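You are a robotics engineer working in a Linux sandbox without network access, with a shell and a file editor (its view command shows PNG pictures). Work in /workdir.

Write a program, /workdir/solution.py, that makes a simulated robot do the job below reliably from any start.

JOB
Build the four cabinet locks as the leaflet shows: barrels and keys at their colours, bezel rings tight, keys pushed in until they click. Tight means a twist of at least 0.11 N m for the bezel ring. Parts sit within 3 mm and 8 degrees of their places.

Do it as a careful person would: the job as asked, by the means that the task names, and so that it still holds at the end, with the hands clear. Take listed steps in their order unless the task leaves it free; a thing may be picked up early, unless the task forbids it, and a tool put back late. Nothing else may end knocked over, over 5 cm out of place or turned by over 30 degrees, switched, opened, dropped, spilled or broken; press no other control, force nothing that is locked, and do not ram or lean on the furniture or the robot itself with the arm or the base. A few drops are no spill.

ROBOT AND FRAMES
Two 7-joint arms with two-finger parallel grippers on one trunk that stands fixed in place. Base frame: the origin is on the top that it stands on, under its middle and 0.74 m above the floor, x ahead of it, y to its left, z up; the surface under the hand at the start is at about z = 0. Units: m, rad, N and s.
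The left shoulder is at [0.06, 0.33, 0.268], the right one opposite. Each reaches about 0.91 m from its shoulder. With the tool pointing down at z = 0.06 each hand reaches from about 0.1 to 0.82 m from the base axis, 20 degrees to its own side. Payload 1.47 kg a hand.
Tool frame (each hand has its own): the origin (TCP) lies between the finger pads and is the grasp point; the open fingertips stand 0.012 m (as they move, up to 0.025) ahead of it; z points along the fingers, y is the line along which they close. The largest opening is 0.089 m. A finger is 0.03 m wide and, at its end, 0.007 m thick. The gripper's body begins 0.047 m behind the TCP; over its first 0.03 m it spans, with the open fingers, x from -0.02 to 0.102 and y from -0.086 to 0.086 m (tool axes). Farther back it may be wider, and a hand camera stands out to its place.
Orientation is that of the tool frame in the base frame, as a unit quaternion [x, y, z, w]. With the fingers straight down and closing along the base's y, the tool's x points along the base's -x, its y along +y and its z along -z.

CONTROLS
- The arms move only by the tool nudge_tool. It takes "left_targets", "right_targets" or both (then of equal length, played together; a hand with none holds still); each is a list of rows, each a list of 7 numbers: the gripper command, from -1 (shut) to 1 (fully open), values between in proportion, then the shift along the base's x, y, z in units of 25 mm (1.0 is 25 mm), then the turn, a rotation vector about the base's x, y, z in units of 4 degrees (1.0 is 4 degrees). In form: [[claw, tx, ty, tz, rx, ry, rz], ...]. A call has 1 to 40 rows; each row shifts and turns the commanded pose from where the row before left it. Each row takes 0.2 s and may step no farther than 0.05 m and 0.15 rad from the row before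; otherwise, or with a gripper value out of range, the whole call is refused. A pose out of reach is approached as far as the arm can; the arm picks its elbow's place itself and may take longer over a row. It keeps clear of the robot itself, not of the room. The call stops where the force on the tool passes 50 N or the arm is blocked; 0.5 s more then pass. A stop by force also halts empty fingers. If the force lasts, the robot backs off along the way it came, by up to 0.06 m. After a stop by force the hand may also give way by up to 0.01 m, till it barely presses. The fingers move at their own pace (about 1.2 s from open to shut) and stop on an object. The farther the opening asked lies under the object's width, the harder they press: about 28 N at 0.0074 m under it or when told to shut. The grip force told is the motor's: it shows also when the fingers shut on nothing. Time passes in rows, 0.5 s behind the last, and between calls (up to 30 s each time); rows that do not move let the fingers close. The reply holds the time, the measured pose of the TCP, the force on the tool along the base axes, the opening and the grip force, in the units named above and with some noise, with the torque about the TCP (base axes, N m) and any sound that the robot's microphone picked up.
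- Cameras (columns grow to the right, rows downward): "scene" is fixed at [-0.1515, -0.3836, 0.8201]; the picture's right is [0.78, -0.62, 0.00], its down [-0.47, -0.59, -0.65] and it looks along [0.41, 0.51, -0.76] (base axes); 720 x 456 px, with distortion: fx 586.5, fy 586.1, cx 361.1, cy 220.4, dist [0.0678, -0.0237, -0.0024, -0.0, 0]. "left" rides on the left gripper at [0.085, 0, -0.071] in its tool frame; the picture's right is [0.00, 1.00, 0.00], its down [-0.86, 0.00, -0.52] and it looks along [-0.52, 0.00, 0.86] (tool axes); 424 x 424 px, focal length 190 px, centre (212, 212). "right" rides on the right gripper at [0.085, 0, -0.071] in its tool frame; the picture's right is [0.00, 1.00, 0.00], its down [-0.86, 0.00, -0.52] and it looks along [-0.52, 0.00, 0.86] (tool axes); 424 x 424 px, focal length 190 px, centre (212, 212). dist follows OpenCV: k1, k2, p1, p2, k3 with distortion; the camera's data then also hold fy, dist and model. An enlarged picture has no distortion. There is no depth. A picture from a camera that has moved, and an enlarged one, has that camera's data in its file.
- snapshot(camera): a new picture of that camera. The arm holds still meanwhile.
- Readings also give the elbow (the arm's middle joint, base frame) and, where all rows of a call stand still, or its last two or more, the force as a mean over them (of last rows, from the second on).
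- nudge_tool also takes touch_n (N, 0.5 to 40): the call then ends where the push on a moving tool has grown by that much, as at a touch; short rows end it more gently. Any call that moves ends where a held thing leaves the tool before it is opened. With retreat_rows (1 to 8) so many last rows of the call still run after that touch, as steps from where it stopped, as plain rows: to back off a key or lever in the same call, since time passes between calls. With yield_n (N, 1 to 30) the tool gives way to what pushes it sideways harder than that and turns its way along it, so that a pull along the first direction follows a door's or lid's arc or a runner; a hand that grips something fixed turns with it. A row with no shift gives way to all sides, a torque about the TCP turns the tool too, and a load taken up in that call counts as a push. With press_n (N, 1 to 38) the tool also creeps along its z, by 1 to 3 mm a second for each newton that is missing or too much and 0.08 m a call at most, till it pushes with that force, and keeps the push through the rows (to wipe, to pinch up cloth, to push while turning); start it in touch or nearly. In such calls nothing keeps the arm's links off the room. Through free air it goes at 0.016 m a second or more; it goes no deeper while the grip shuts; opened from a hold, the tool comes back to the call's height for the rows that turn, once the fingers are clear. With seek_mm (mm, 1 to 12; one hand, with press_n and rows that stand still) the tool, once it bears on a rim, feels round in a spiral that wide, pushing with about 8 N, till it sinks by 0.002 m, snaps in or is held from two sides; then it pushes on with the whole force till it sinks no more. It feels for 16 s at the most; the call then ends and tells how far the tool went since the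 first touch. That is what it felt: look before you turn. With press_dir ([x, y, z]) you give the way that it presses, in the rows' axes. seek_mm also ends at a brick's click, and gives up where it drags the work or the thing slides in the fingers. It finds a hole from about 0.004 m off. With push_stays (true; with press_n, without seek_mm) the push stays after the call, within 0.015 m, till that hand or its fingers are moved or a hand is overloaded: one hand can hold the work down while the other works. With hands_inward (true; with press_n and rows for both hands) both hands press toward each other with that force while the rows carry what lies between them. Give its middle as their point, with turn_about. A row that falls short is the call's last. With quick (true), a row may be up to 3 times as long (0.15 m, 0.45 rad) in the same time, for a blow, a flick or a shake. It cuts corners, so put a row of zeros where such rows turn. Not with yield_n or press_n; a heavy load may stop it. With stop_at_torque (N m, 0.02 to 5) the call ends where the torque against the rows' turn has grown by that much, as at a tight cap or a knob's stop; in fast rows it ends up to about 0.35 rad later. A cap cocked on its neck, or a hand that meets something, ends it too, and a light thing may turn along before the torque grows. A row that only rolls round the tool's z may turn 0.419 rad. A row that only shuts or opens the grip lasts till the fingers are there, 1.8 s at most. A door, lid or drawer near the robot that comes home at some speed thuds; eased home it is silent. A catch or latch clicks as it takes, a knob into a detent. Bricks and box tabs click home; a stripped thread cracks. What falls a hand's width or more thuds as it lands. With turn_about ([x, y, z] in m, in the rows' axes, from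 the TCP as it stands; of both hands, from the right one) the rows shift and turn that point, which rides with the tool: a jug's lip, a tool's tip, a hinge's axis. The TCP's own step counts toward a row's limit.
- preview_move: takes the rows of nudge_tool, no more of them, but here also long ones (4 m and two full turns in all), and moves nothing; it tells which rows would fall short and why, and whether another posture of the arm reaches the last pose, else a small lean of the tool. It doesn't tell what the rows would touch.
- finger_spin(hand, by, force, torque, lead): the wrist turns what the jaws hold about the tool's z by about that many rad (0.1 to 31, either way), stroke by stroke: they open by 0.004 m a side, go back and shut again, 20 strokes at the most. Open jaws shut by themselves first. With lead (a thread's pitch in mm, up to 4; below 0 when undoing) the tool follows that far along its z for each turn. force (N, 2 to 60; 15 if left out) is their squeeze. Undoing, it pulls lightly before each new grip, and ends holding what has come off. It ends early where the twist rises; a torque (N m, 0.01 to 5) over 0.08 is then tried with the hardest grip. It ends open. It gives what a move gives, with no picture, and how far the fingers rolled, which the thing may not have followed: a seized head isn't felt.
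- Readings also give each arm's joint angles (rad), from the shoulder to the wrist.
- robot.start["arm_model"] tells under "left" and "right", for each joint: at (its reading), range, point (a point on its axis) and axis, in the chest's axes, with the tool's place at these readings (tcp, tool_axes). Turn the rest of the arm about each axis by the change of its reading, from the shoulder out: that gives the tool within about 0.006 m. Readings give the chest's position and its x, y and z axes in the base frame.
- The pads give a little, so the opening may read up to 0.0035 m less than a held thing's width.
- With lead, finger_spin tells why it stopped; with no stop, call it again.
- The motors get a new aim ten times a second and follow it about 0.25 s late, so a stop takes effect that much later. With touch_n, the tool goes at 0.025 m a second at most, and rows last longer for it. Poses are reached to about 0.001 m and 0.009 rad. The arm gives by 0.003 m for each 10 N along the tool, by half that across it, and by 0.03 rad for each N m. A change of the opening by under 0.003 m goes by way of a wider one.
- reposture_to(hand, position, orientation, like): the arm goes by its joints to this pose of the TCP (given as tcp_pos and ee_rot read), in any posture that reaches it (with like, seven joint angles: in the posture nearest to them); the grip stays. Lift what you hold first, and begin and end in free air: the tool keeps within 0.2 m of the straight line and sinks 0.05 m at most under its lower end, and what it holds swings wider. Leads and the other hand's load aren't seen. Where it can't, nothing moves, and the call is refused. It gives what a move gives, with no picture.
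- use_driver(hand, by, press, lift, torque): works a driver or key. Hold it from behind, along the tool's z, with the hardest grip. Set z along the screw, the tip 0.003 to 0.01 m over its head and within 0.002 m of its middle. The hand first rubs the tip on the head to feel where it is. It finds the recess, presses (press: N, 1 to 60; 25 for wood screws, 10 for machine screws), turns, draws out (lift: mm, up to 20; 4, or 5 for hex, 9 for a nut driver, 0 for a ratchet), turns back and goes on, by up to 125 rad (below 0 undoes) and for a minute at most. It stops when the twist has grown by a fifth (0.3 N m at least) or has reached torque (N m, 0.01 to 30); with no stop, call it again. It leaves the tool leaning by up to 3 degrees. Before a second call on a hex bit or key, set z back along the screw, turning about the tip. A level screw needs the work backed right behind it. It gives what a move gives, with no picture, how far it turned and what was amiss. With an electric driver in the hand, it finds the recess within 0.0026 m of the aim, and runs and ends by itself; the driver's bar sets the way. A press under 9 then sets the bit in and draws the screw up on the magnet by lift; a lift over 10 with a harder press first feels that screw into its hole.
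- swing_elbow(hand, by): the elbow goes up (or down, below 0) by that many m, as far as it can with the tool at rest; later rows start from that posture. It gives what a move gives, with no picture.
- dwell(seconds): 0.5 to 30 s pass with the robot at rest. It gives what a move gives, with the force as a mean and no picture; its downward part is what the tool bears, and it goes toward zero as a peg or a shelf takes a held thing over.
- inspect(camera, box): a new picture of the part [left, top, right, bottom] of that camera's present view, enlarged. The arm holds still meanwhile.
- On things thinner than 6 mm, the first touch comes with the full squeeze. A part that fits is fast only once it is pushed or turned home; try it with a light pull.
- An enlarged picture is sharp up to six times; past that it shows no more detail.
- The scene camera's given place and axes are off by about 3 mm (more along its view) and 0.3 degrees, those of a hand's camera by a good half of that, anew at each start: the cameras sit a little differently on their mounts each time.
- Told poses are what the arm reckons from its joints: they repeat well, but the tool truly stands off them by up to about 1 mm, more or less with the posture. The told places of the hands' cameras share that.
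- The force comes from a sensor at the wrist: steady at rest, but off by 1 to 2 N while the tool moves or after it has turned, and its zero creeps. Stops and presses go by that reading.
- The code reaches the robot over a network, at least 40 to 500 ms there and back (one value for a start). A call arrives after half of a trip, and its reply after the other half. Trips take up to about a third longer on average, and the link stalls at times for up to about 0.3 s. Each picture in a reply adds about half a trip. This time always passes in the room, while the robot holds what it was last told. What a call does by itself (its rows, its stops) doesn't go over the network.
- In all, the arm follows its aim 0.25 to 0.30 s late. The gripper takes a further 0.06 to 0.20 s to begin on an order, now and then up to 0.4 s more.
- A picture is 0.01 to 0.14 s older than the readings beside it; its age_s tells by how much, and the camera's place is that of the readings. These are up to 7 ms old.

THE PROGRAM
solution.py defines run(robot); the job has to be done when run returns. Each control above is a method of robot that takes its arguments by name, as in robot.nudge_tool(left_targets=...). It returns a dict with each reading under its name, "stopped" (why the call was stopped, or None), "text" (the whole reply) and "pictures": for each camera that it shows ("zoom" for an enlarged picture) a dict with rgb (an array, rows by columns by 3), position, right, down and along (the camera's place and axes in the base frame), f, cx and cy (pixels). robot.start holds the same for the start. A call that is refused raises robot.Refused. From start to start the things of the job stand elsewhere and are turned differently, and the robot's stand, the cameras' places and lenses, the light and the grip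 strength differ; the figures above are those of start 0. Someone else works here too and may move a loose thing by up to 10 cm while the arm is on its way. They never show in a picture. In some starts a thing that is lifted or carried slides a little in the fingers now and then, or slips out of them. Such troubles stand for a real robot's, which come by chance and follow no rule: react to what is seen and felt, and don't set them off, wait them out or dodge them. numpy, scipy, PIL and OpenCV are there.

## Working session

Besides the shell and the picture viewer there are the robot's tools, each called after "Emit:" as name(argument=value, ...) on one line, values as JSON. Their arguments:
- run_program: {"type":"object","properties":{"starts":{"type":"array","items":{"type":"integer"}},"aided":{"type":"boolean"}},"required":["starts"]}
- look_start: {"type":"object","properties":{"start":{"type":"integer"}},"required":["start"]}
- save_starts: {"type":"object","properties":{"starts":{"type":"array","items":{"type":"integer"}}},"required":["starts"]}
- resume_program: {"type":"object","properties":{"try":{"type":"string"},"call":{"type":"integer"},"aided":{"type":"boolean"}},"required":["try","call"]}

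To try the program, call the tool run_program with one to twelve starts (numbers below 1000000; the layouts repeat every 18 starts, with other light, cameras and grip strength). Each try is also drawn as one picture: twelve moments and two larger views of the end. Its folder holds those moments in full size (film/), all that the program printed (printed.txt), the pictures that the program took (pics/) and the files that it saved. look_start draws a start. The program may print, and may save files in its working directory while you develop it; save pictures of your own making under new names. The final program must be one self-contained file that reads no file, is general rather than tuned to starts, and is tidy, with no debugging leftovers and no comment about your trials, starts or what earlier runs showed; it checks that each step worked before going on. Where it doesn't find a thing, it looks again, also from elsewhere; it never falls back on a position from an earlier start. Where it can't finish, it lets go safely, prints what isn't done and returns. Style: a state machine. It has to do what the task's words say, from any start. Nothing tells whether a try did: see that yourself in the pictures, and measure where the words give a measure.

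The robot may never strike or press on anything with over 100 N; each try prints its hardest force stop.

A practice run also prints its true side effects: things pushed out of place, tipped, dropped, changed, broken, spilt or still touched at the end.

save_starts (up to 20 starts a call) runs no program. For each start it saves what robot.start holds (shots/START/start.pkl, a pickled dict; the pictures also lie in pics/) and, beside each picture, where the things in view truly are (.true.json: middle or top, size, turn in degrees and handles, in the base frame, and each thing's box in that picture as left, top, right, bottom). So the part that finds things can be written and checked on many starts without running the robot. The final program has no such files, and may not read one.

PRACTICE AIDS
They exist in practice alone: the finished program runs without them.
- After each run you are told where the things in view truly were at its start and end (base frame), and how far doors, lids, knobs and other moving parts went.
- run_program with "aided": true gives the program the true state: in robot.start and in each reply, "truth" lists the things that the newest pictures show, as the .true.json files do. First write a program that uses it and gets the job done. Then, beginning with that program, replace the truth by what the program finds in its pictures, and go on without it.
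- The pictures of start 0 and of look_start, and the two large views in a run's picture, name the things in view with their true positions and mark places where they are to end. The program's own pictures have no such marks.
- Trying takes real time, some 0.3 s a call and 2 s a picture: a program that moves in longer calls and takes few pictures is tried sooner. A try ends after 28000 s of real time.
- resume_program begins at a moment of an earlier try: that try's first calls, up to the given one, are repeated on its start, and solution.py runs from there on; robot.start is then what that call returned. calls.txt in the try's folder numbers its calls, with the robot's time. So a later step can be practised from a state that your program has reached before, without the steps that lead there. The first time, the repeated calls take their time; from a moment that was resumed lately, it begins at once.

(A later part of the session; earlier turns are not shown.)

```bash
cd /workdir && cat src/90_job*
```

```text
# ---------------------------------------------------------------------------- the job

THREAD_PITCH, TIGHT_TORQUE, GENTLE_TORQUE = 1 * MM, 0.17, 0.08
SKEW_TOLERANCE = 4
TRIES_PER_STEP = 8

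# A step of the leaflet.  Heights of the part's origin: where it is set down and where it ends.
# entry: how far above its seat it meets the lock; slack: how far above it it may be let go;
# force: the push (N) with which it is set in; built: its kind once it is in.
Step = collections.namedtuple("Step", "kind seat end entry slack force built")
STEPS = (Step(HOUSINGS, 0.0275, 0.0275, 0.012, 0.005, 12, SEATED_HOUSINGS),
         Step(BARRELS, 0.032, 0.0323, 0.0303, 0.019, 4, SEATED_BARRELS),
         Step(RINGS, 0.0485, 0.045, 0.007, 0.002, 4, RINGS),
         Step(KEYS, 0.064, 0.064, 0.027, 0.016, 13, SEATED_KEYS))


class Lock:
    """One nest of the fixture and what has been built in it.

    pending: the height of a part that is in the lock but has not passed its check, else None;
    fast: whether that part has been tightened or has clicked, where it has to;
    skew: how far the barrel's slot, or the key in it, is turned from where the leaflet has it.
    """

    def __init__(self, colour, base):
        self.colour, self.base = colour, base
        self.stack = [Part(NESTS, None, base @ shift(NEST.origin * MM * Z))]
        self.pending, self.fast, self.skew = None, False, 0.0
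        self.failures, self.trouble = 0, None

    done = property(lambda self: len(self.stack) - 1)
    step = property(lambda self: STEPS[self.done])
    open = property(lambda self: self.done < len(STEPS) and self.failures < TRIES_PER_STEP)

    def fail(self, trouble, weight=1.0):
        self.failures, self.trouble = self.failures + weight, trouble

    def expect(self):
        """Notes that its next part may be in it from now on."""
        self.pending, self.fast = self.step.seat, self.step.kind in (HOUSINGS, BARRELS)

    def needs(self):
        """The sorts of the parts that it still lacks, in their order."""
        return [(step.kind, None if step.kind.paint is None else self.colour) for step in STEPS[self.done:]]

    def place(self, height):
        """The pose of its next part at that height."""
        return self.base @ shift(height * Z)

    def note_skew(self, pose):
        self.skew = half_turn(heading((inv(self.base) @ pose)[:3, 0]))

    def read_slot(self, views, point):
        """Notes how the views show the slot near that point to be turned; gives its place."""
        guess = moved_to(self.base, np.r_[point[:2], STEPS[1].end])
        slot = max((fit_spin(view, SLOT, guess, 0.8) for view in views), key=lambda found: found[0])[1]
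        self.note_skew(slot)
        return at(slot)

    def seat(self):
        """The pose in which its next part has to be set down."""
        return self.place(self.step.seat) @ turn(Z, self.skew if self.step.kind is KEYS else 0)

    def hindered_by(self, part):
        """Whether a loose part stands where the fingers go when they set in the next one."""
        points = carry(inv(self.base), np.concatenate(part.pieces()))
        top = self.stack[-1].pose[2, 3] + self.stack[-1].kind.top
        return ((norm(points[:, :2], axis=1) < 0.033) & (points[:, 2] > top + 3 * MM)).any()


class State(enum.Enum):
    SURVEY = enum.auto()
    CHOOSE = enum.auto()
    SEARCH = enum.auto()
    PICK = enum.auto()
    SET_ASIDE = enum.auto()
    CARRY = enum.auto()
    INSERT = enum.auto()
    STRAIGHTEN = enum.auto()
    TIGHTEN = enum.auto()
    PRESS_HOME = enum.auto()
    CHECK = enum.auto()
    RECOVER = enum.auto()
    FINISH = enum.auto()
    DONE = enum.auto()


class Job:
    """The state machine.  Each state is the method of its name, which returns the next state."""

    def __init__(self, robot):
        self.robot = robot
        self.hands = [Hand(robot, name) for name in HANDS]
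        self.scout = Scout(self.hands)
        self.room = self.scout.room
        self.locks, self.tried = [], []
        self.hand, self.lock, self.part, self.last_seen = self.hands[0], None, None, HUB
        self.mishaps = 0

    def run(self):
        state = State.SURVEY
        while state is not State.DONE:
            try:
                state = getattr(self, state.name.lower())()
            except (Mishap, self.robot.Refused) as trouble:
                state = self.after(trouble)

    def after(self, trouble):
        self.mishaps += 1
        if self.lock:
            self.lock.fail(str(trouble))
        return State.RECOVER if self.mishaps < (60 if self.locks else 3) else State.FINISH

    # States

    def survey(self):
        """Maps the bench, calibrates the cameras and finds the parts."""
        scout = self.scout
        views = scout.overviews(TILES)
        if not scout.map_bench(views):
            views += scout.overviews(WIDER_TILES)
            if not scout.map_bench(views):
                raise Mishap("the fixture was not found")
        scout.calibrate(views)
        self.locks = [Lock(colour, scout.fixture @ shift(y * MM * Y)) for colour, y in zip(scout.colours, NEST_ROW)]
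        scout.find_cups(views)
        scout.hunt(views, self.wanted())
        return State.CHOOSE

    def choose(self):
        """Takes the next step in the leaflet's order and the part for it, or a part that is in its way."""
        locks = [lock for lock in self.locks if lock.open]
        if not locks:
            return State.FINISH
        parts = self.scout.parts
        self.lock = lock = min(locks, key=lambda lock: (not lock.pending, lock.done, any(map(lock.hindered_by, parts))))
        if lock.pending:
            return State.CHECK
        fitting = [part for part in parts if part.sort == lock.needs()[0]]
        if not fitting:
            return State.SEARCH
        self.part = min(list(filter(lock.hindered_by, parts)) or fitting,
                        key=lambda part: min(norm(at(part.pose) - at(other.base)) for other in self.locks))
        return State.PICK

    def search(self):
        """Looks for missing parts: where one was last seen, then over ever more of the bench."""
        scout = self.scout
        for spots in ([self.last_seen], TILES, WIDER_TILES):
            if not scout.missing(self.wanted()) or scout.hunt(scout.overviews(spots), self.wanted()):
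                return State.CHOOSE
        if not any(part.sort == self.lock.needs()[0] for part in scout.parts):
            self.lock.fail(f"the {self.lock.step.kind.name} was not found", TRIES_PER_STEP / 2)
        return State.CHOOSE

    def pick(self):
        """Comes over the part, sees that it is still there, grips it and lifts it."""
        part, room = self.part, self.room
        self.last_seen = at(part.pose)
        grasp, width = self.reach_grasp(part)
        hand = self.hand
        hand.set_opening(width + PLAY)
        seen = sight(hand, part, 0.004)[0]
        if seen.score < 0.55 * part.score:
            raise Mishap(f"the {part} is not where it was")
        grasp = seen.pose @ inv(part.pose) @ grasp
        hover, near, _ = approach(grasp, part.kind.lift)
        self.tried.append(grasp)
        hand.move(near)
        if hand.feel(grasp, 4, SHORT_STRIDE) > 3 * MM:
            raise Mishap(f"the fingers met something above the {part}")
        if hand.stopped:
            hand.move(shift(1.5 * MM * Z) @ hand.aim)
        hand.set_opening(0)
        hand.span, hand.held = width, inv(hand.pose) @ seen.pose
        hand.held[1, 3] = 0
        if not hand.holds():
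            raise Mishap(f"the fingers missed the {part}")
        hand.load, hand.turn_score = part, 0.0
        self.scout.forget(part)
        hand.move(near, hover)
        self.tried.pop()
        return State.CARRY if part.sort == self.lock.needs()[0] else State.SET_ASIDE

    def set_aside(self):
        """Stands the held part on a free spot, from where it can be taken with a plain grasp."""
        hand = self.hand
        measure_load(hand)
        chains, costs = self.ways_aside(hand.load, hand.held, hand.span, [0, 90])
        hover, near, goal = chains[self.reach([hand], chains, costs, hand.span + PLAY, "a free spot")]
        self.tried.append(goal)
        hand.move(near)
        if hand.feel(shift(-3 * MM * Z) @ goal, 3) > 0.014 and hand.load.kind is not KEYS:
            raise Mishap("the free spot was taken")
        self.tried.pop()
        self.release(hover)
        self.lock.fail("its part could not be brought into place", 0.5)
        self.scout.examine(self.last_seen, self.wanted())
        return State.SEARCH

    def carry(self):
        """Brings the held part over its lock, turned as it has to go in."""
        hand = self.hand
        turn_known = measure_load(hand)
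        chains, costs = self.ways_in(hand.held, hand.span, turn_known)
        if self.room.reach(self.room.options([hand], chains, costs, tool_points(hand)), chains):
            return State.INSERT
        return State.SET_ASIDE

    def insert(self):
        """Lines the held part up with the lock as the camera sees both, and feels it in."""
        hand, lock, step = self.hand, self.lock, self.lock.step
        measure_load(hand)
        seat, upright = self.sight_seat(), pointed(hand.aim @ hand.held, Z)
        twist = half_turn(heading(seat[:3, 0]) - heading(upright[:3, 0]))
        if step.kind is not RINGS and abs(twist) < 30:
            upright = upright @ turn(Z, twist)
        seat = moved_to(upright, at(seat))
        short = shortfall(self.room, (seat @ inv(hand.held))[None], hand.span)[0]
        lock.expect()
        for x, y, spin in PROBES[step.kind]:
            goal = seat @ shift([x * MM, y * MM, 0]) @ turn(Z, spin) @ inv(hand.held)
            above = shift((step.entry + 4 * MM) * Z) @ goal
            hand.move(above)
            hand.feel(shift((short or -3 * MM) * Z) @ goal, step.force)
            if not hand.holds():
                raise Mishap(f"the {hand.load} left the fingers")
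            if hand.pose[2, 3] - goal[2, 3] < step.slack + MM:
                break
            hand.move(above)
        else:
            raise Mishap(f"the {hand.load} did not go in")
        lock.fast |= step.kind is KEYS and "snap" in hand.text
        self.release(approach(goal, step.entry + 0.02)[0])
        return State.TIGHTEN if step.kind is RINGS else State.CHECK

    def straighten(self):
        """Turns the barrel straight, gently: by its cap or, once the key is in, by the key."""
        lock, step = self.lock, self.lock.step
        height, opening = (-0.002, 0.016) if step.kind is KEYS else (0.0142, 0.018)
        half = turn(Z, lock.skew / 2)
        part = Part(step.built, lock.needs()[0][1], lock.place(step.end) @ half @ half)
        hover, near, grasp = self.come_over(part, shift(height * Z) @ inv(half), opening)
        hand = self.hand
        hand.move(near @ inv(half))
        if hand.feel(shift(-3 * MM * Z) @ grasp @ inv(half), 3, MM) > 5 * MM:
            raise Mishap(f"the fingers met something above the {part}")
        hand.move(shift(1.2 * MM * Z) @ hand.aim)
        hand.set_opening(0)
        hand.glide(hand.aim @ half @ half, SHORT_STRIDE, stop_at_torque=GENTLE_TORQUE)
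        self.release(hover @ half)
        return State.CHECK

    def tighten(self):
        """Screws the ring down until it is tight; one that got tight too early is first backed off."""
        lock = self.lock
        hover, near, grasp = self.come_over(Part(RINGS, None, lock.place(lock.pending)), shift(-0.0035 * Z), 0.0376)
        hand = self.hand
        hand.move(near)
        if hand.feel(grasp, 4, SHORT_STRIDE) > 2 * MM:
            raise Mishap("the fingers met something above the bezel ring")
        if lock.fast:
            hand.screw(-1, THREAD_PITCH)
        lock.fast = any(hand.screw(4.9, THREAD_PITCH, torque=TIGHT_TORQUE) for _ in range(2))
        hand.move(moved_to(hand.aim, at(hover)))
        return State.CHECK

    def press_home(self):
        """Pushes the part that stands in the lock home with the shut fingertips."""
        lock, step = self.lock, self.lock.step
        chains = ways_down(lock.place(step.end + step.kind.top - 9 * MM))
        hover, near, goal = chains[self.reach(self.hands, chains, np.zeros(len(chains)), SLIM_OPENING, "the lock")]
        hand = self.hand
        hand.set_opening(0)
        hand.move(near)
        hand.feel(goal, step.force)
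        lock.fast = bool(hand.stopped)
        self.release(hover)
        return State.CHECK

    def check(self):
        """Looks from two sides at whether the part sits as it should, and has it mended if not."""
        lock, step = self.lock, self.lock.step
        place = lock.place(step.end)
        seen, views = self.scout.verify(Part(step.built, lock.needs()[0][1], place))
        error = inv(place) @ seen.pose
        if seen.score < 0.42 or norm(at(error)[:2]) > 4 * MM or tilt(error) > 10:
            lock.pending, self.last_seen = None, at(place)
            raise Mishap(f"the {seen} does not sit in its place")
        if step.kind in (BARRELS, RINGS):
            lock.read_slot(views, at(seen.pose))
        elif step.kind is KEYS:
            lock.note_skew(seen.pose)
        lock.pending, remedy = seen.pose[2, 3], None
        if error[2, 3] > 2.4 * MM or not lock.fast:
            remedy = State.TIGHTEN if step.kind is RINGS else State.PRESS_HOME
        elif step.kind in (BARRELS, KEYS) and abs(lock.skew) > SKEW_TOLERANCE + lock.failures / 2:
            remedy = State.STRAIGHTEN
        if remedy:
            lock.fail(f"the {seen} is in, but not as it should be")
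            return remedy if lock.open else State.CHOOSE
        lock.stack.append(Part(*seen.sort, place))
        lock.pending, lock.failures = None, 0
        self.scout.fixed.append(lock.stack[-1])
        self.scout.refresh()
        return State.CHOOSE

    def recover(self):
        """Backs off after a mishap; goes on with the part if it is still held, else looks for it."""
        hand, lock = self.hand, self.lock
        if hand.load and not hand.holds():
            hand.load, self.last_seen = None, carry(hand.pose, TIP * Z) * [1, 1, 0] + 0.02 * Z
            if norm(self.last_seen - at(lock.base)) < 0.04:
                lock.expect()
        if lock and lock.failures > TRIES_PER_STEP + 1:
            self.put_down()
        if not hand.load and not hand.opening:
            hand.set_opening(hand.width + PLAY)
        for low in self.hands:
            if low.pose[2, 3] < 0.14:
                low.glide(moved_to(low.aim, at(low.aim) * [1, 1, 0] + 0.15 * Z), touch_n=15)
        if hand.load:
            if not lock.open or hand.load.sort != lock.needs()[0]:
                return State.SET_ASIDE
            lock.pending = None
            return State.CARRY if int(lock.failures) % 2 or hand.load.kind is KEYS else State.SET_ASIDE
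        if not lock or lock.pending:
            return State.CHOOSE if self.locks else State.SURVEY
        self.scout.forget(self.part)
        self.scout.examine(self.last_seen, self.wanted())
        return State.SEARCH

    def finish(self):
        """Lets go, takes the hands back to where they began and tells what is not done."""
        try:
            self.put_down()
            for hand in self.hands:
                self.room.park(hand)
            for hand in self.hands:
                self.room.travel(hand, *hand.home)
        except (Mishap, self.robot.Refused) as trouble:
            print(f"The hands could not be taken back: {trouble}")
        if not self.locks:
            print("Not done: no lock is built, as the fixture could not be surveyed.")
        for lock in self.locks:
            if lock.needs():
                lacking = ", ".join(kind.name for kind, _ in lock.needs())
                print(f"Not done: the {lock.colour} lock lacks its {lacking} ({lock.trouble or 'not begun'}).")
        return State.DONE

    # What the states share

    def wanted(self):
        return [sort for lock in self.locks if lock.open for sort in lock.needs()]

    def shunned(self, tools):
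        """A cost for tool poses like those at which something has gone wrong before."""
        return sum(4.0 * ((norm(at(tools) - at(tried), axis=1) < 0.02) & (angle(tools[:, :3, 0], tried[:3, 0]) < 40))
                   for tried in self.tried)

    def reach(self, hands, chains, costs, opening, what, preferred=None):
        """Brings one of the hands to the start of one of the chains of poses; gives its number."""
        options = functools.partial(self.room.options, hands, chains, costs, tool_points(hands[0], opening))
        reached = preferred and self.room.reach((option for option in options() if preferred(*option)), chains)
        reached = reached or self.room.reach(options(), chains)
        if not reached:
            raise Mishap(f"no hand can reach {what}")
        self.hand = reached[0]
        return reached[1]

    def reach_grasp(self, part):
        """Brings a hand over a grasp, if possible one from which the part can be stood up.

        Gives the grasp's pose and width.
        """
        room, opening = self.room, GRIPS[part.kind][0].width * MM + PLAY
        self.scout.refresh(part)
        tools, widths, costs = grasps(room, part, [0])
        costs = np.where(costs + self.shunned(tools) < 6, costs, np.inf)
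        if not any(room.options(self.hands, approach(tools), costs, tool_points(self.hand, opening))):
            tools, widths, costs = grasps(room, part, PITCHES)
        self.scout.refresh()
        helds, verdicts = inv(tools) @ part.pose, {}

        def stands(hand, index, _):
            held, span = helds[index], widths[index]
            grasp = (hand, span, round(pitch_of(held)), *at(held).round(3))
            if grasp not in verdicts:
                ways = [self.ways_in(held, span, part.kind is KEYS)] if part.sort == self.lock.needs()[0] else []
                ways += [self.ways_aside(part, held, span, [0])] if part.kind is not KEYS or not ways else []
                verdicts[grasp] = any(any(room.options([hand], *way, tool_points(hand, span))) for way in ways)
            return verdicts[grasp]

        chains = approach(tools, part.kind.lift)
        index = self.reach(self.hands, chains, costs + self.shunned(tools), opening, f"the {part}", stands)
        return tools[index], widths[index]

    def ways_in(self, held, span, turn_known):
        """Chains of tool poses that set a part held like that into the lock, and their costs."""
        step = self.lock.step
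        tools = np.array([self.lock.seat() @ turn(Z, spin) @ inv(held) for spin in AROUND])
        astray = {HOUSINGS: np.inf, BARRELS: 8, RINGS: 0, KEYS: np.inf}[step.kind]
        costs = np.where(turn_known & (np.array(AROUND) % 180 == 0), 0, astray)
        return approach(tools, step.entry + 0.006), costs + release_costs(self.room, tools, span, step.slack)

    def ways_aside(self, part, held, span, tilts):
        """Chains of tool poses that set a part down with one of these tilts, and their costs."""
        pitch, places = pitch_of(held), []
        for lean in tilts:
            if part.kind is KEYS and not lean:
                places += [thing.pose @ turn(Z, spin) for thing in self.scout.fixed for spin in (0, 180)
                           if thing.kind is HOLDERS and not thing.among(self.scout.parts)]
            else:
                rest = turn(Y, np.copysign(lean, pitch)) @ pointed(tool_turn(0, pitch) @ held, Z)
                places += [shift(spot + part.kind.depth(rest) * Z) @ turn(Z, spin) @ moved_to(rest, np.zeros(3))
                           for spot in free_spots(self.room, at(part.pose)) for spin in AROUND[::2]]
        places = np.reshape(places, (-1, 4, 4))
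        tools = places @ inv(held)
        awkward = tilt(places) / 4 + 4 * places[:, 0, 2]
        return approach(tools), release_costs(self.room, tools, span, 2 * MM) + self.shunned(tools) + awkward

    def sight_seat(self):
        """The pose in which the next part has to be set down, as the hand's camera sees the lock.

        If the lock keeps looking wrong, its last part has to be checked again.
        """
        lock = self.lock
        below, view = sight(self.hand, lock.stack[-1], 0.004)
        if below.score < 0.3:
            if lock.done and lock.failures > 1:
                self.scout.fixed.remove(lock.stack.pop())
                lock.pending, lock.fast = lock.step.end, True
            raise Mishap(f"the {lock.colour} lock does not look as it was left")
        middle = lock.read_slot([view], at(below.pose)) if lock.step.kind is KEYS else at(below.pose)
        return moved_to(lock.seat(), np.r_[middle[:2], lock.step.seat])

    def come_over(self, part, grip, opening):
        """Brings a hand straight over the part that stands in the lock, and looks at it.

        Gives the chain of tool poses that takes the fingertips to grip, a pose in the part's frame.
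        """
        chains = ways_down(part.pose @ grip, GRIPS[self.lock.step.kind][0].spins)
        index = self.reach(self.hands, chains, np.zeros(len(chains)), opening, f"the {part}",
                           lambda hand, index, posture: abs(posture[6]) < 1.2)
        self.hand.set_opening(max(opening, SLIM_OPENING))
        seen = sight(self.hand, part, 0.003)[0]
        offset = at(seen.pose) - at(part.pose)
        if seen.score < 0.4 or norm(offset) > 0.004:
            raise Mishap(f"the {part} does not sit in its place")
        self.hand.set_opening(opening)
        return shift(offset) @ chains[index]

    def put_down(self):
        """Lowers what the hand holds, if anything, until it rests, and lets go."""
        hand = self.hand
        if hand.load:
            hand.feel(moved_to(hand.aim, at(hand.aim) * [1, 1, 0]), 3, SHORT_STRIDE)
            self.release(shift(0.1 * Z) @ hand.aim)

    def release(self, hover):
        """Lets go of the held part and backs off, first straight up."""
        hand = self.hand
        if hand.load:
            hand.load, self.last_seen = None, at(hand.pose @ hand.held)
        hand.set_opening(hand.width + PLAY)
        hand.move(shift(0.025 * Z) @ hand.aim, hover)


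# Where a part is tried in turn if it does not go in: x and y in mm, and its turn in degrees.
CROSS = [(0, 0, 0), (1.3, 0, 0), (-1.3, 0, 0), (0, 1.3, 0), (0, -1.3, 0)]
TWISTS = [(0, 0, spin) for spin in (-6, 6, -12, 12, -20, 20)]
PROBES = {HOUSINGS: CROSS[:1] + TWISTS[:2] + CROSS[1:3] + TWISTS[2:4] + CROSS[3:] + TWISTS[4:],
          BARRELS: CROSS, RINGS: CROSS,
          KEYS: [(x, y, 0) for y in (0, 1.3, -1.3) for x in (0, 2.5, -2.5)]}


def run(robot):
    Job(robot).run()
```

```bash
cd /workdir && cat src/10_geometry.py src/20_shapes.py src/85_grasps.py
```

```text
"""Builds four cabinet locks: housings, then barrels, bezel rings and keys.

Parts are found and measured by fitting their outlines to the pictures of the hand cameras.
Every move is checked against a model of the arms and a height map of the bench.
The job itself is the state machine in class Job.  Lengths are in m, angles in degrees,
and a pose is a 4 x 4 matrix.
"""
import collections
import enum
import functools
import itertools

import cv2
import numpy as np
from scipy.linalg import block_diag
from scipy.spatial.distance import cdist
from scipy.spatial.transform import Rotation

MM = 0.001
X, Y, Z = np.eye(3)
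HANDS = ("left", "right")
inv, norm = np.linalg.inv, np.linalg.norm


# ---------------------------------------------------------------------------- geometry

def unit(v):
    return v / (norm(v, axis=-1, keepdims=True) + 1e-12)


def shift(vector):
    pose = np.eye(4)
    pose[:3, 3] = vector
    return pose


def turn(axis, degrees):
    pose = np.eye(4)
    pose[:3, :3] = cv2.Rodrigues(np.radians(degrees) * np.asarray(axis, float))[0]
    return pose


def at(pose):
    return pose[..., :3, 3]


def moved_to(pose, point):
    return shift(point - at(pose)) @ pose


def turned_about(pose, point, axis, degrees):
    return shift(point) @ turn(axis, degrees) @ shift(-point) @ pose


def carry(pose, points):
    """The points, given in a pose's own frame, in the outer frame; for a stack of poses a stack of them."""
    return points @ np.swapaxes(pose[..., :3, :3], -1, -2) + (at(pose) if pose.ndim == 2 else at(pose)[:, None])


def nudged(pose, step):
    """The pose after a shift step[:3] and a turn step[3:] (rad) about its own origin."""
    return moved_to(turn(step[3:], np.degrees(1)) @ pose, at(pose) + step[:3])


def step_between(first, second):
    spin = Rotation.from_matrix(second[:3, :3] @ first[:3, :3].T).as_rotvec()
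    return np.r_[at(second) - at(first), spin]


def angle(a, b):
    return np.degrees(np.arccos(np.clip(np.sum(unit(a) * unit(b), axis=-1), -1, 1)))


def heading(vector):
    return np.degrees(np.arctan2(vector[1], vector[0]))


def half_turn(degrees):
    """The angle brought into -90..90, for things that look the same after half a turn."""
    return (degrees + 90) % 180 - 90


def tilt(pose):
    return angle(pose[..., :3, 2], Z)


def pointed(pose, direction):
    """The pose turned the shortest way until its z points along the direction."""
    axis = unit(np.cross(pose[:3, 2], direction) + 1e-9 * pose[:3, 1])
    return turned_about(pose, at(pose), axis, angle(pose[:3, 2], direction))


def crossing(eyes, spots):
    """The point nearest to the lines from each eye through its spot."""
    flatteners = [1.001 * np.eye(3) - np.outer(way, way) for way in unit(np.subtract(spots, eyes))]
    return np.linalg.solve(sum(flatteners), sum(f @ spot for f, spot in zip(flatteners, spots)))


def resampled(loop, spacing):
    """Evenly spaced points on a closed polyline, and its direction at each."""
    sides = np.roll(loop, -1, axis=0) - loop
    ends = np.cumsum(norm(sides, axis=1))
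    count = max(4, int(ends[-1] / spacing))
    along = (np.arange(count) + 0.5) * ends[-1] / count
    side = np.searchsorted(ends, along)
    direction = unit(sides[side])
    return loop[side] + sides[side] - direction * (ends[side] - along)[:, None], direction


def circle(radius):
    angles = np.radians(np.arange(0, 360, 7.5))
    return radius * np.c_[np.cos(angles), np.sin(angles)]


def oblong(width, depth, corner=0.0, middle=(0, 0)):
    angles = np.radians(np.arange(7.5, 360, 15) if corner else np.arange(45, 360, 90))
    out = np.c_[np.cos(angles), np.sin(angles)]
    return np.sign(out) * [width / 2 - corner, depth / 2 - corner] + corner * out + middle


def raised(outline, height):
    return np.c_[outline, np.full(len(outline), height)]


# ---------------------------------------------------------------------------- shapes

class Shape:
    """The edges by which a thing is known.  It is given in mm, z up from its foot.

    An edge sample is a row: point, direction, weight, and 1 where its left side is dark.
    """

    def __init__(self, origin=0.0, spacing=1.2):
        self.origin, self.spacing = origin, spacing * MM
        self.solids, self.lumps = [], []
        self.edges, self.faces, self.owner = np.zeros((0, 8)), np.zeros((0, 2, 3)), np.zeros(0)

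    def _loop(self, outline, height, weight, facing, rim, dark=0):
        if not weight:
            return
        points, along = resampled(raised(outline, height - self.origin) * MM, self.spacing)
        ones = np.ones(len(points))
        face = np.outer(ones, facing * Z)
        self.edges = np.r_[self.edges, np.c_[points, along, weight * ones, dark * ones]]
        self.faces = np.r_[self.faces, np.stack([face, np.cross(along, Z) if rim else face], 1)]
        self.owner = np.r_[self.owner, (len(self.solids) - 1) * ones]

    def prism(self, outline, low, high, weights):
        """A convex outline swept along z; weights are for its lower rim, sides and upper rim."""
        low_z, high_z = (low - self.origin) * MM, (high - self.origin) * MM
        outward = unit(circle(1)[::2])
        planes = np.r_[np.c_[raised(outward, 0), (outline @ outward.T).max(0) * MM],
                       [[0, 0, 1, high_z], [0, 0, -1, -low_z]]]
        self.solids.append((outline * MM, low_z, high_z, weights[1], planes))
        self._loop(outline, low, weights[0], -1, True)
        self._loop(outline, high, weights[2], 1, True)
        return self

    def mark(self, outline, height, weight, dark=0, facing=1):
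        """A line on an end face of the last prism."""
        self._loop(outline, height, weight, facing, False, dark)
        return self

    def bands(self, outline, heights):
        """Lines that run round the side of the last prism."""
        for height in heights:
            self._loop(outline, height, 1, 0, True)
        return self

    def lump(self, points, weight):
        """A rounded convex piece, of which only the contour shows."""
        self.lumps.append(((points - self.origin * Z) * MM, weight))
        return self

    def pieces(self):
        """The corner points of each convex piece."""
        return ([np.r_[raised(outline, low), raised(outline, high)] for outline, low, high, *_ in self.solids]
                + [cloud for cloud, _ in self.lumps])

    def outline(self, pose, eye):
        """The edge samples seen from the eye, in the base frame."""
        eye = (eye - at(pose)) @ pose[:3, :3]
        sight = unit(eye - self.edges[:, :3])
        shown = (np.einsum("nfk,nk->nf", self.faces, sight) > 0.1).any(1)
        rows, owners = [self.edges[shown]], [self.owner[shown]]
        for index, (outline, low, high, weight, _) in enumerate(self.solids):
            sides = np.roll(outline, -1, axis=0) - outline
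            to_eye = eye[:2] - outline
            front = sides[:, 1] * to_eye[:, 0] > sides[:, 0] * to_eye[:, 1]
            heights = np.arange(low + self.spacing / 2, high, self.spacing)
            for x, y in outline[(front != np.roll(front, 1)) & (weight > 0)]:
                rows.append(np.array([[x, y, z, 0, 0, 1, weight, 0] for z in heights]))
                owners.append(np.full(len(heights), index))
        across = unit(np.cross(eye, [0.36, 0.48, 0.8]))
        screen = np.c_[across, np.cross(unit(eye), across)]
        for cloud, weight in self.lumps:
            flat = cloud @ screen / ((eye - cloud) @ unit(eye))[:, None]
            hull = cv2.convexHull(flat.astype(np.float32), returnPoints=False)[:, 0]
            points, along = resampled(cloud[hull], self.spacing)
            rows.append(np.c_[points, along, np.tile([weight, 0], (len(points), 1))])
            owners.append(np.full(len(points), -1))
        rows, owners = np.concatenate(rows), np.concatenate(owners)
        free = np.ones(len(rows), bool)
        for index, solid in enumerate(self.solids):
            free &= (owners == index) | ~behind(rows[:, :3], eye, solid[4])
        rows = rows[free]
        return np.c_[carry(pose, rows[:, :3]), rows[:, 3:6] @ pose[:3, :3].T, rows[:, 6:]]


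def behind(points, eye, planes):
    """Which points a convex solid (rows of outward normal and offset) hides from the eye."""
    slack = planes[:, 3] - 0.05 * MM - points @ planes[:, :3].T
    rate = (eye - points) @ planes[:, :3].T + 1e-12
    crossing = slack / rate
    return np.where(rate < 0, crossing, 0).max(1) < np.where(rate > 0, crossing, 1).min(1)


def slab(outline, thickness, edge=0.0):
    """Points of a flat piece that stands in the y-z plane and has rounded edges."""
    outward = unit(np.roll(outline, -1, axis=0) - np.roll(outline, 1, axis=0))[:, ::-1] * [1, -1]
    layers = [np.c_[np.full(len(outline), np.sign(a) * (thickness / 2 - edge) + edge * np.sin(a)),
                    outline - outward * edge * (1 - np.cos(a))]
              for a in np.radians([-80, -45, -10, 10, 45, 80])]
    return np.concatenate(layers)


def with_neck(shape, foot=0):
    return (shape.prism(circle(14), foot + 14.4, foot + 17.3, (0.7, 0.7, 1))
            .prism(circle(10.55), foot + 17.3, foot + 35.3, (0.3, 0.7, 1)))


def with_bore(shape):
    return shape.mark(circle(7.85), 35.3, 0.7).mark(circle(6.9), 34.4, 2, dark=1)


def with_cap(shape):
    return shape.prism(circle(7.2), 30.3, 33, (1.3, 4, 0.3)).prism(circle(6.9), 33, 34.1, (0, 0, 1))


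FOOT = np.clip(circle(11), [-9.5, -11], [9.5, 11])
HOUSING = with_bore(with_neck(Shape(17.5).prism(circle(10.7), 0.7, 14.4, (0.25, 0.4, 0))
                              .mark(circle(9.9), 0, 1, facing=-1)))
SEATED_HOUSING = with_bore(with_neck(Shape(17.5)))
HOUSING_FOOT = (Shape(17.5, 0.7).prism(FOOT, 0.7, 14.4, (1, 1, 0))
                .prism(circle(14), 14.4, 17.3, (0, 0, 0)))
THREAD = (Shape(17.5).prism(circle(14), 14.4, 17.3, (0, 0, 0)).prism(circle(10.4), 17.3, 35.3, (0, 0, 0))
          .bands(circle(10.4), (28, 30.2, 32.4)))
BARREL = with_cap(Shape(17, 0.8).prism(circle(5.5), 2.8, 4, (1, 2, 0)).prism(circle(6.3), 5.2, 30.3, (0.7, 0.3, 0)))
SEATED_BARREL = with_cap(with_neck(Shape(17), -5))
SLOT = Shape(17, 0.5).mark(oblong(7.8, 2.4), 34.1, 1, dark=1)
RING = (Shape(6.5).prism(circle(14.4), 0, 13, (0.25, 0.25, 1)).mark(circle(5.8), 12.8, 1.5)
        .mark(circle(12.2), 0, 1, facing=-1).mark(circle(10.9), 1.2, 0.5, facing=-1))
BOW_POINTS = slab(oblong(23.2, 23, 7, (0, 40)), 6.2, 1.6)[:, [1, 0, 2]]
BLADE_POINTS = slab(oblong(7, 29, 0, (0, 14.5)), 2)[:, [1, 0, 2]]
BOW = Shape(40).lump(BOW_POINTS, 1)
KEY = Shape(40).lump(BOW_POINTS, 1).lump(BLADE_POINTS, 0.7)
CUP = Shape(7).prism(circle(11), 0, 14, (1, 1, 0.7)).mark(circle(7.7), 14, 0.5)
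HOLDER = Shape(40).prism(oblong(17, 13), 0, 23, (0, 0, 0))
NEST_ROW = (84, 28, -28, -84)
PATCH = np.array([-30, 0, 10.4]) * MM


def with_nest(shape, y, faint=0):
    return (shape.prism(oblong(29.9, 33.4, 0, (0, y)), 10, 22, (faint, 0, 1))
            .mark(oblong(21.9, 25.35, 0, (0, y)), 22, 0.5).mark(oblong(19, 22.5, 0, (0, y)), 21, faint))


def fixture_shape(faint):
    """The plate with its label, colour marks and nests; faint is the weight of its lesser edges."""
    shape = Shape(0, 1.5).prism(oblong(92, 246), 0, 10, (faint, 0, faint))
    shape.mark(oblong(9.4, 70.5, 0, (35, 0)), 10.4, 1)
    for y in NEST_ROW:
        shape.mark(oblong(16.1, 26.1, 3, (-30, y)), 10.4, 1)
    for y in NEST_ROW:
        with_nest(shape, y, faint)
    return shape


NEST = with_nest(Shape(22), 0)
FIXTURE, WHOLE_FIXTURE = fixture_shape(0), fixture_shape(1)


# ---------------------------------------------------------------------------- grasps

AROUND = range(0, 360, 15)
PITCHES = [*range(-150, 151, 15), -22, -8, 8, 22]
PLAY = 0.009
TIP_CORNERS = np.array([[-0.015, 0, TIP, 1], [0.015, 0, TIP, 1]])

# A way to hold a part: the tool's turns about its axis, and in mm the width between the pads,
# the height of the held spot on the axis and how far that should lie behind the fingertips.
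Grip = collections.namedtuple("Grip", "spins width height depth cost")
GRIPS = {HOUSINGS: [Grip(AROUND, 21, 16, 14, 0), Grip(AROUND, 28, -1.5, 8, 5)],
         BARRELS: [Grip(AROUND, 14.4, 14.7, 10, 0), Grip(AROUND, 12.8, 0, 8, 5)],
         RINGS: [Grip(AROUND, 28.6, 4.5, 8, 0), Grip(AROUND, 28.6, -4.5, 8, 3)],
         KEYS: [Grip((0, 180), 6.2, 7, 14, 0), Grip((90, 270), 23.2, 0, 8, 6)]}


def pad_spots(grip):
    """Where on the pads the part may be held, as (cost, point in the tool frame), the best first."""
    spots = [(0.2 * abs(depth - grip.depth) + 0.1 * abs(side) + 0.3 * max(0, 5 - min(depth, 15 - abs(side))) ** 2,
              np.array([side * MM, 0, TIP - depth * MM]))
             for side in (0, -6, 6, -10, 10, -13, 13) for depth in (1.2, 3, 5, 6.5, 8, 10, 14)]
    return sorted(spots, key=lambda spot: spot[0])


def pitch_of(held):
    """How far the tool leans, camera down, when the part that it holds like that is upright."""
    return np.degrees(np.arctan2(-held[..., 0, 2], -held[..., 2, 2]))


def grasps(room, part, pitches):
    """For each way of turning the tool, its best pose on the part; also the widths and costs."""
    tools, widths, costs = [], [], []
    points = np.concatenate(part.pieces())
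    for grip in GRIPS[part.kind]:
        width = grip.width * MM
        fingers, body = finger_points(width, width + PLAY), body_points(width + PLAY)
        turns = np.array([part.pose @ shift(grip.height * MM * Z) @ tool_turn(spin, pitch)
                          for spin in grip.spins for pitch in pitches])
        turns = turns[tilt(turns) > 118]
        best, cost = turns.copy(), np.full(len(turns), np.inf)
        for spot_cost, spot in pad_spots(grip):
            index = np.flatnonzero(cost > spot_cost)
            poses = turns[index] @ shift(-spot)
            x, y, z = np.moveaxis((points - at(poses)[:, None]) @ poses[:, :3, :3], 2, 0)
            clear = ~((abs(y) > width / 2 + 0.5 * MM) & (abs(x) < 0.017) & (z < TIP + 2 * MM)).any(1)
            clear &= room.off_columns(shift(part.kind.lift * Z) @ poses, fingers)
            index, poses = index[clear], poses[clear]
            past_foot = ((inv(part.pose) @ poses)[:, 2] @ TIP_CORNERS.T).min(1) < part.kind.foot
            total = spot_cost + room.crowding(poses, fingers, body) + 5 * past_foot
            better = total < cost[index]
            best[index[better]], cost[index[better]] = poses[better], total[better]
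        tools.append(best)
        widths.append(np.full(len(best), width))
        pitch = pitch_of(inv(best) @ part.pose)
        costs.append(cost + grip.cost + (180 - tilt(best)) / 20 + 5 * abs(best[:, 2, 1])
                     + abs(pitch) / 18 + 3 * (pitch > 35) + 3 * (abs(pitch) > 65))
    return np.concatenate(tools), np.concatenate(widths), np.concatenate(costs)


def approach(tools, clearance=0.03):
    """The way to each tool pose: a pose from which the camera sees the spot, one straight above, itself."""
    hover, near = tools.copy(), tools.copy()
    near[..., 2, 3] += clearance
    hover[..., :3, 3] += (max(clearance, 0.03) + 0.04) * (Z - tools[..., :3, 2] * [1, 1, 0])
    return np.stack([hover, near, tools], -3)


def ways_down(pose, spins=AROUND):
    """For each of the tool's turns against an upright pose, the approach that brings the fingertips down to it."""
    return approach(np.array([pose @ shift(TIP * Z) @ tool_turn(spin) for spin in spins]))


def shortfall(room, tools, span):
    """How far above these poses the tool has to stop, so that its fingers can open."""
    return np.maximum(0, 1.5 * MM - room.headroom(tools, finger_points(span, span + PLAY), 1))


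def release_costs(room, tools, span, slack):
    """A cost for letting go at each of these tool poses, or at most slack above it."""
    short, tools = shortfall(room, tools, span), tools.copy()
    tools[:, 2, 3] += short
    return (room.crowding(tools, finger_points(span, span + PLAY), body_points(span + PLAY))
            + np.where(short > slack, np.inf, short / 0.01))


def free_spots(room, near):
    """Some spots on the bare bench, in easy reach, with room for the fingers all round."""
    spots = raised(np.array(list(itertools.product(np.arange(0.17, 0.46, 0.02), np.arange(-0.4, 0.41, 0.02)))), 0)
    heights = room.heights[MARGINS.index(10)]
    free = (height_at(heights, spots[:, None] + raised(circle(0.014), 0)) == 0).all(1)
    free &= (height_at(heights, spots[:, None] + raised(circle(0.026), 0)) < 0.012).all(1)
    free &= (spots @ room.leaflet[:, :3].T - room.leaflet[:, 3]).max(1) > 0.05
    for hand in room.hands:
        free &= norm((spots - hand.arm.shoulder)[:, :2], axis=1) > 0.27
    chosen = []
    for spot in sorted(spots[free], key=lambda spot: norm(spot - HUB) + 0.5 * norm(spot - near)):
        if all(norm(spot - other) > 0.05 for other in chosen):
            chosen.append(spot)
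    return chosen[:10]


def measure_load(hand):
    """Looks at how the part sits in the fingers; gives whether its turn about its axis is known."""
    part, guess, axes = hand.load, hand.pose @ hand.held, hand.pose[:3, :3]
    if not hand.holds():
        raise Mishap(f"the {part} is no longer in the fingers")
    view, shape = hand.photo(carry(guess, Z * (part.kind.foot + part.kind.top) / 2), 0.07), part.kind.shape
    lean, pads = 2 if part.kind is BARRELS else 0.5, carry(hand.pose, (TIP - 0.006) * Z)
    options = [(0, fit(view, shape, guess, doubt((0.8, 0.5, 0.3), (lean, 1, 1), axes)))]
    for drop, swing in itertools.product((0, 3, 6, 9), (0, -10, 10)):
        start = shift(-drop * MM * Z) @ turned_about(guess, pads, axes[:, 1], swing)
        loose = doubt((1.5, 0.5, 2), (lean, 5 if swing else 0.7, 1), axes)
        rough = fit(view.coarse(pads, 0.35 * MM), shape, start, loose, (2.2, 1.6, 1.2))
        options.append((0.18 if swing else 0.08, fit(view, shape, start, loose, (0.8, 0.5), rough)))
    pose = max(options, key=lambda option: support(view, shape, option[1]) - option[0])[1]
    slant = angle(pose[:3, 2], view.eye - at(pose))
    if part.kind is HOUSINGS and 25 < slant < 70 or part.kind is BARRELS and slant < 70:
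        share, spun = fit_spin(view, HOUSING_FOOT if part.kind is HOUSINGS else SLOT, pose, 0.5)
        if share > hand.turn_score:
            pose, hand.turn_score = pose @ turn(Z, heading((inv(pose) @ spun)[:3, 0])), share
    hand.held = inv(hand.pose) @ pose
    return part.kind is KEYS or hand.turn_score > 0.3


def sight(hand, part, reach):
    """Where the hand's camera, from its present pose, sees a part whose height is known; also the view."""
    view, shape = hand.photo(at(part.pose), 0.08), part.kind.shape
    firmness = doubt((4, 4, 0.1), (0.3, 0.3, 3))
    rough = slide(view.coarse(at(part.pose)), shape, part.pose, reach, part.colour, part.kind.paint)
    poses = [fit(view, shape, start, firmness) for start in (part.pose, rough)]
    seen = [Finder([view]).rate(*part.sort, [pose]) for pose in poses]
    return max(seen, key=lambda part: part.score), view
```

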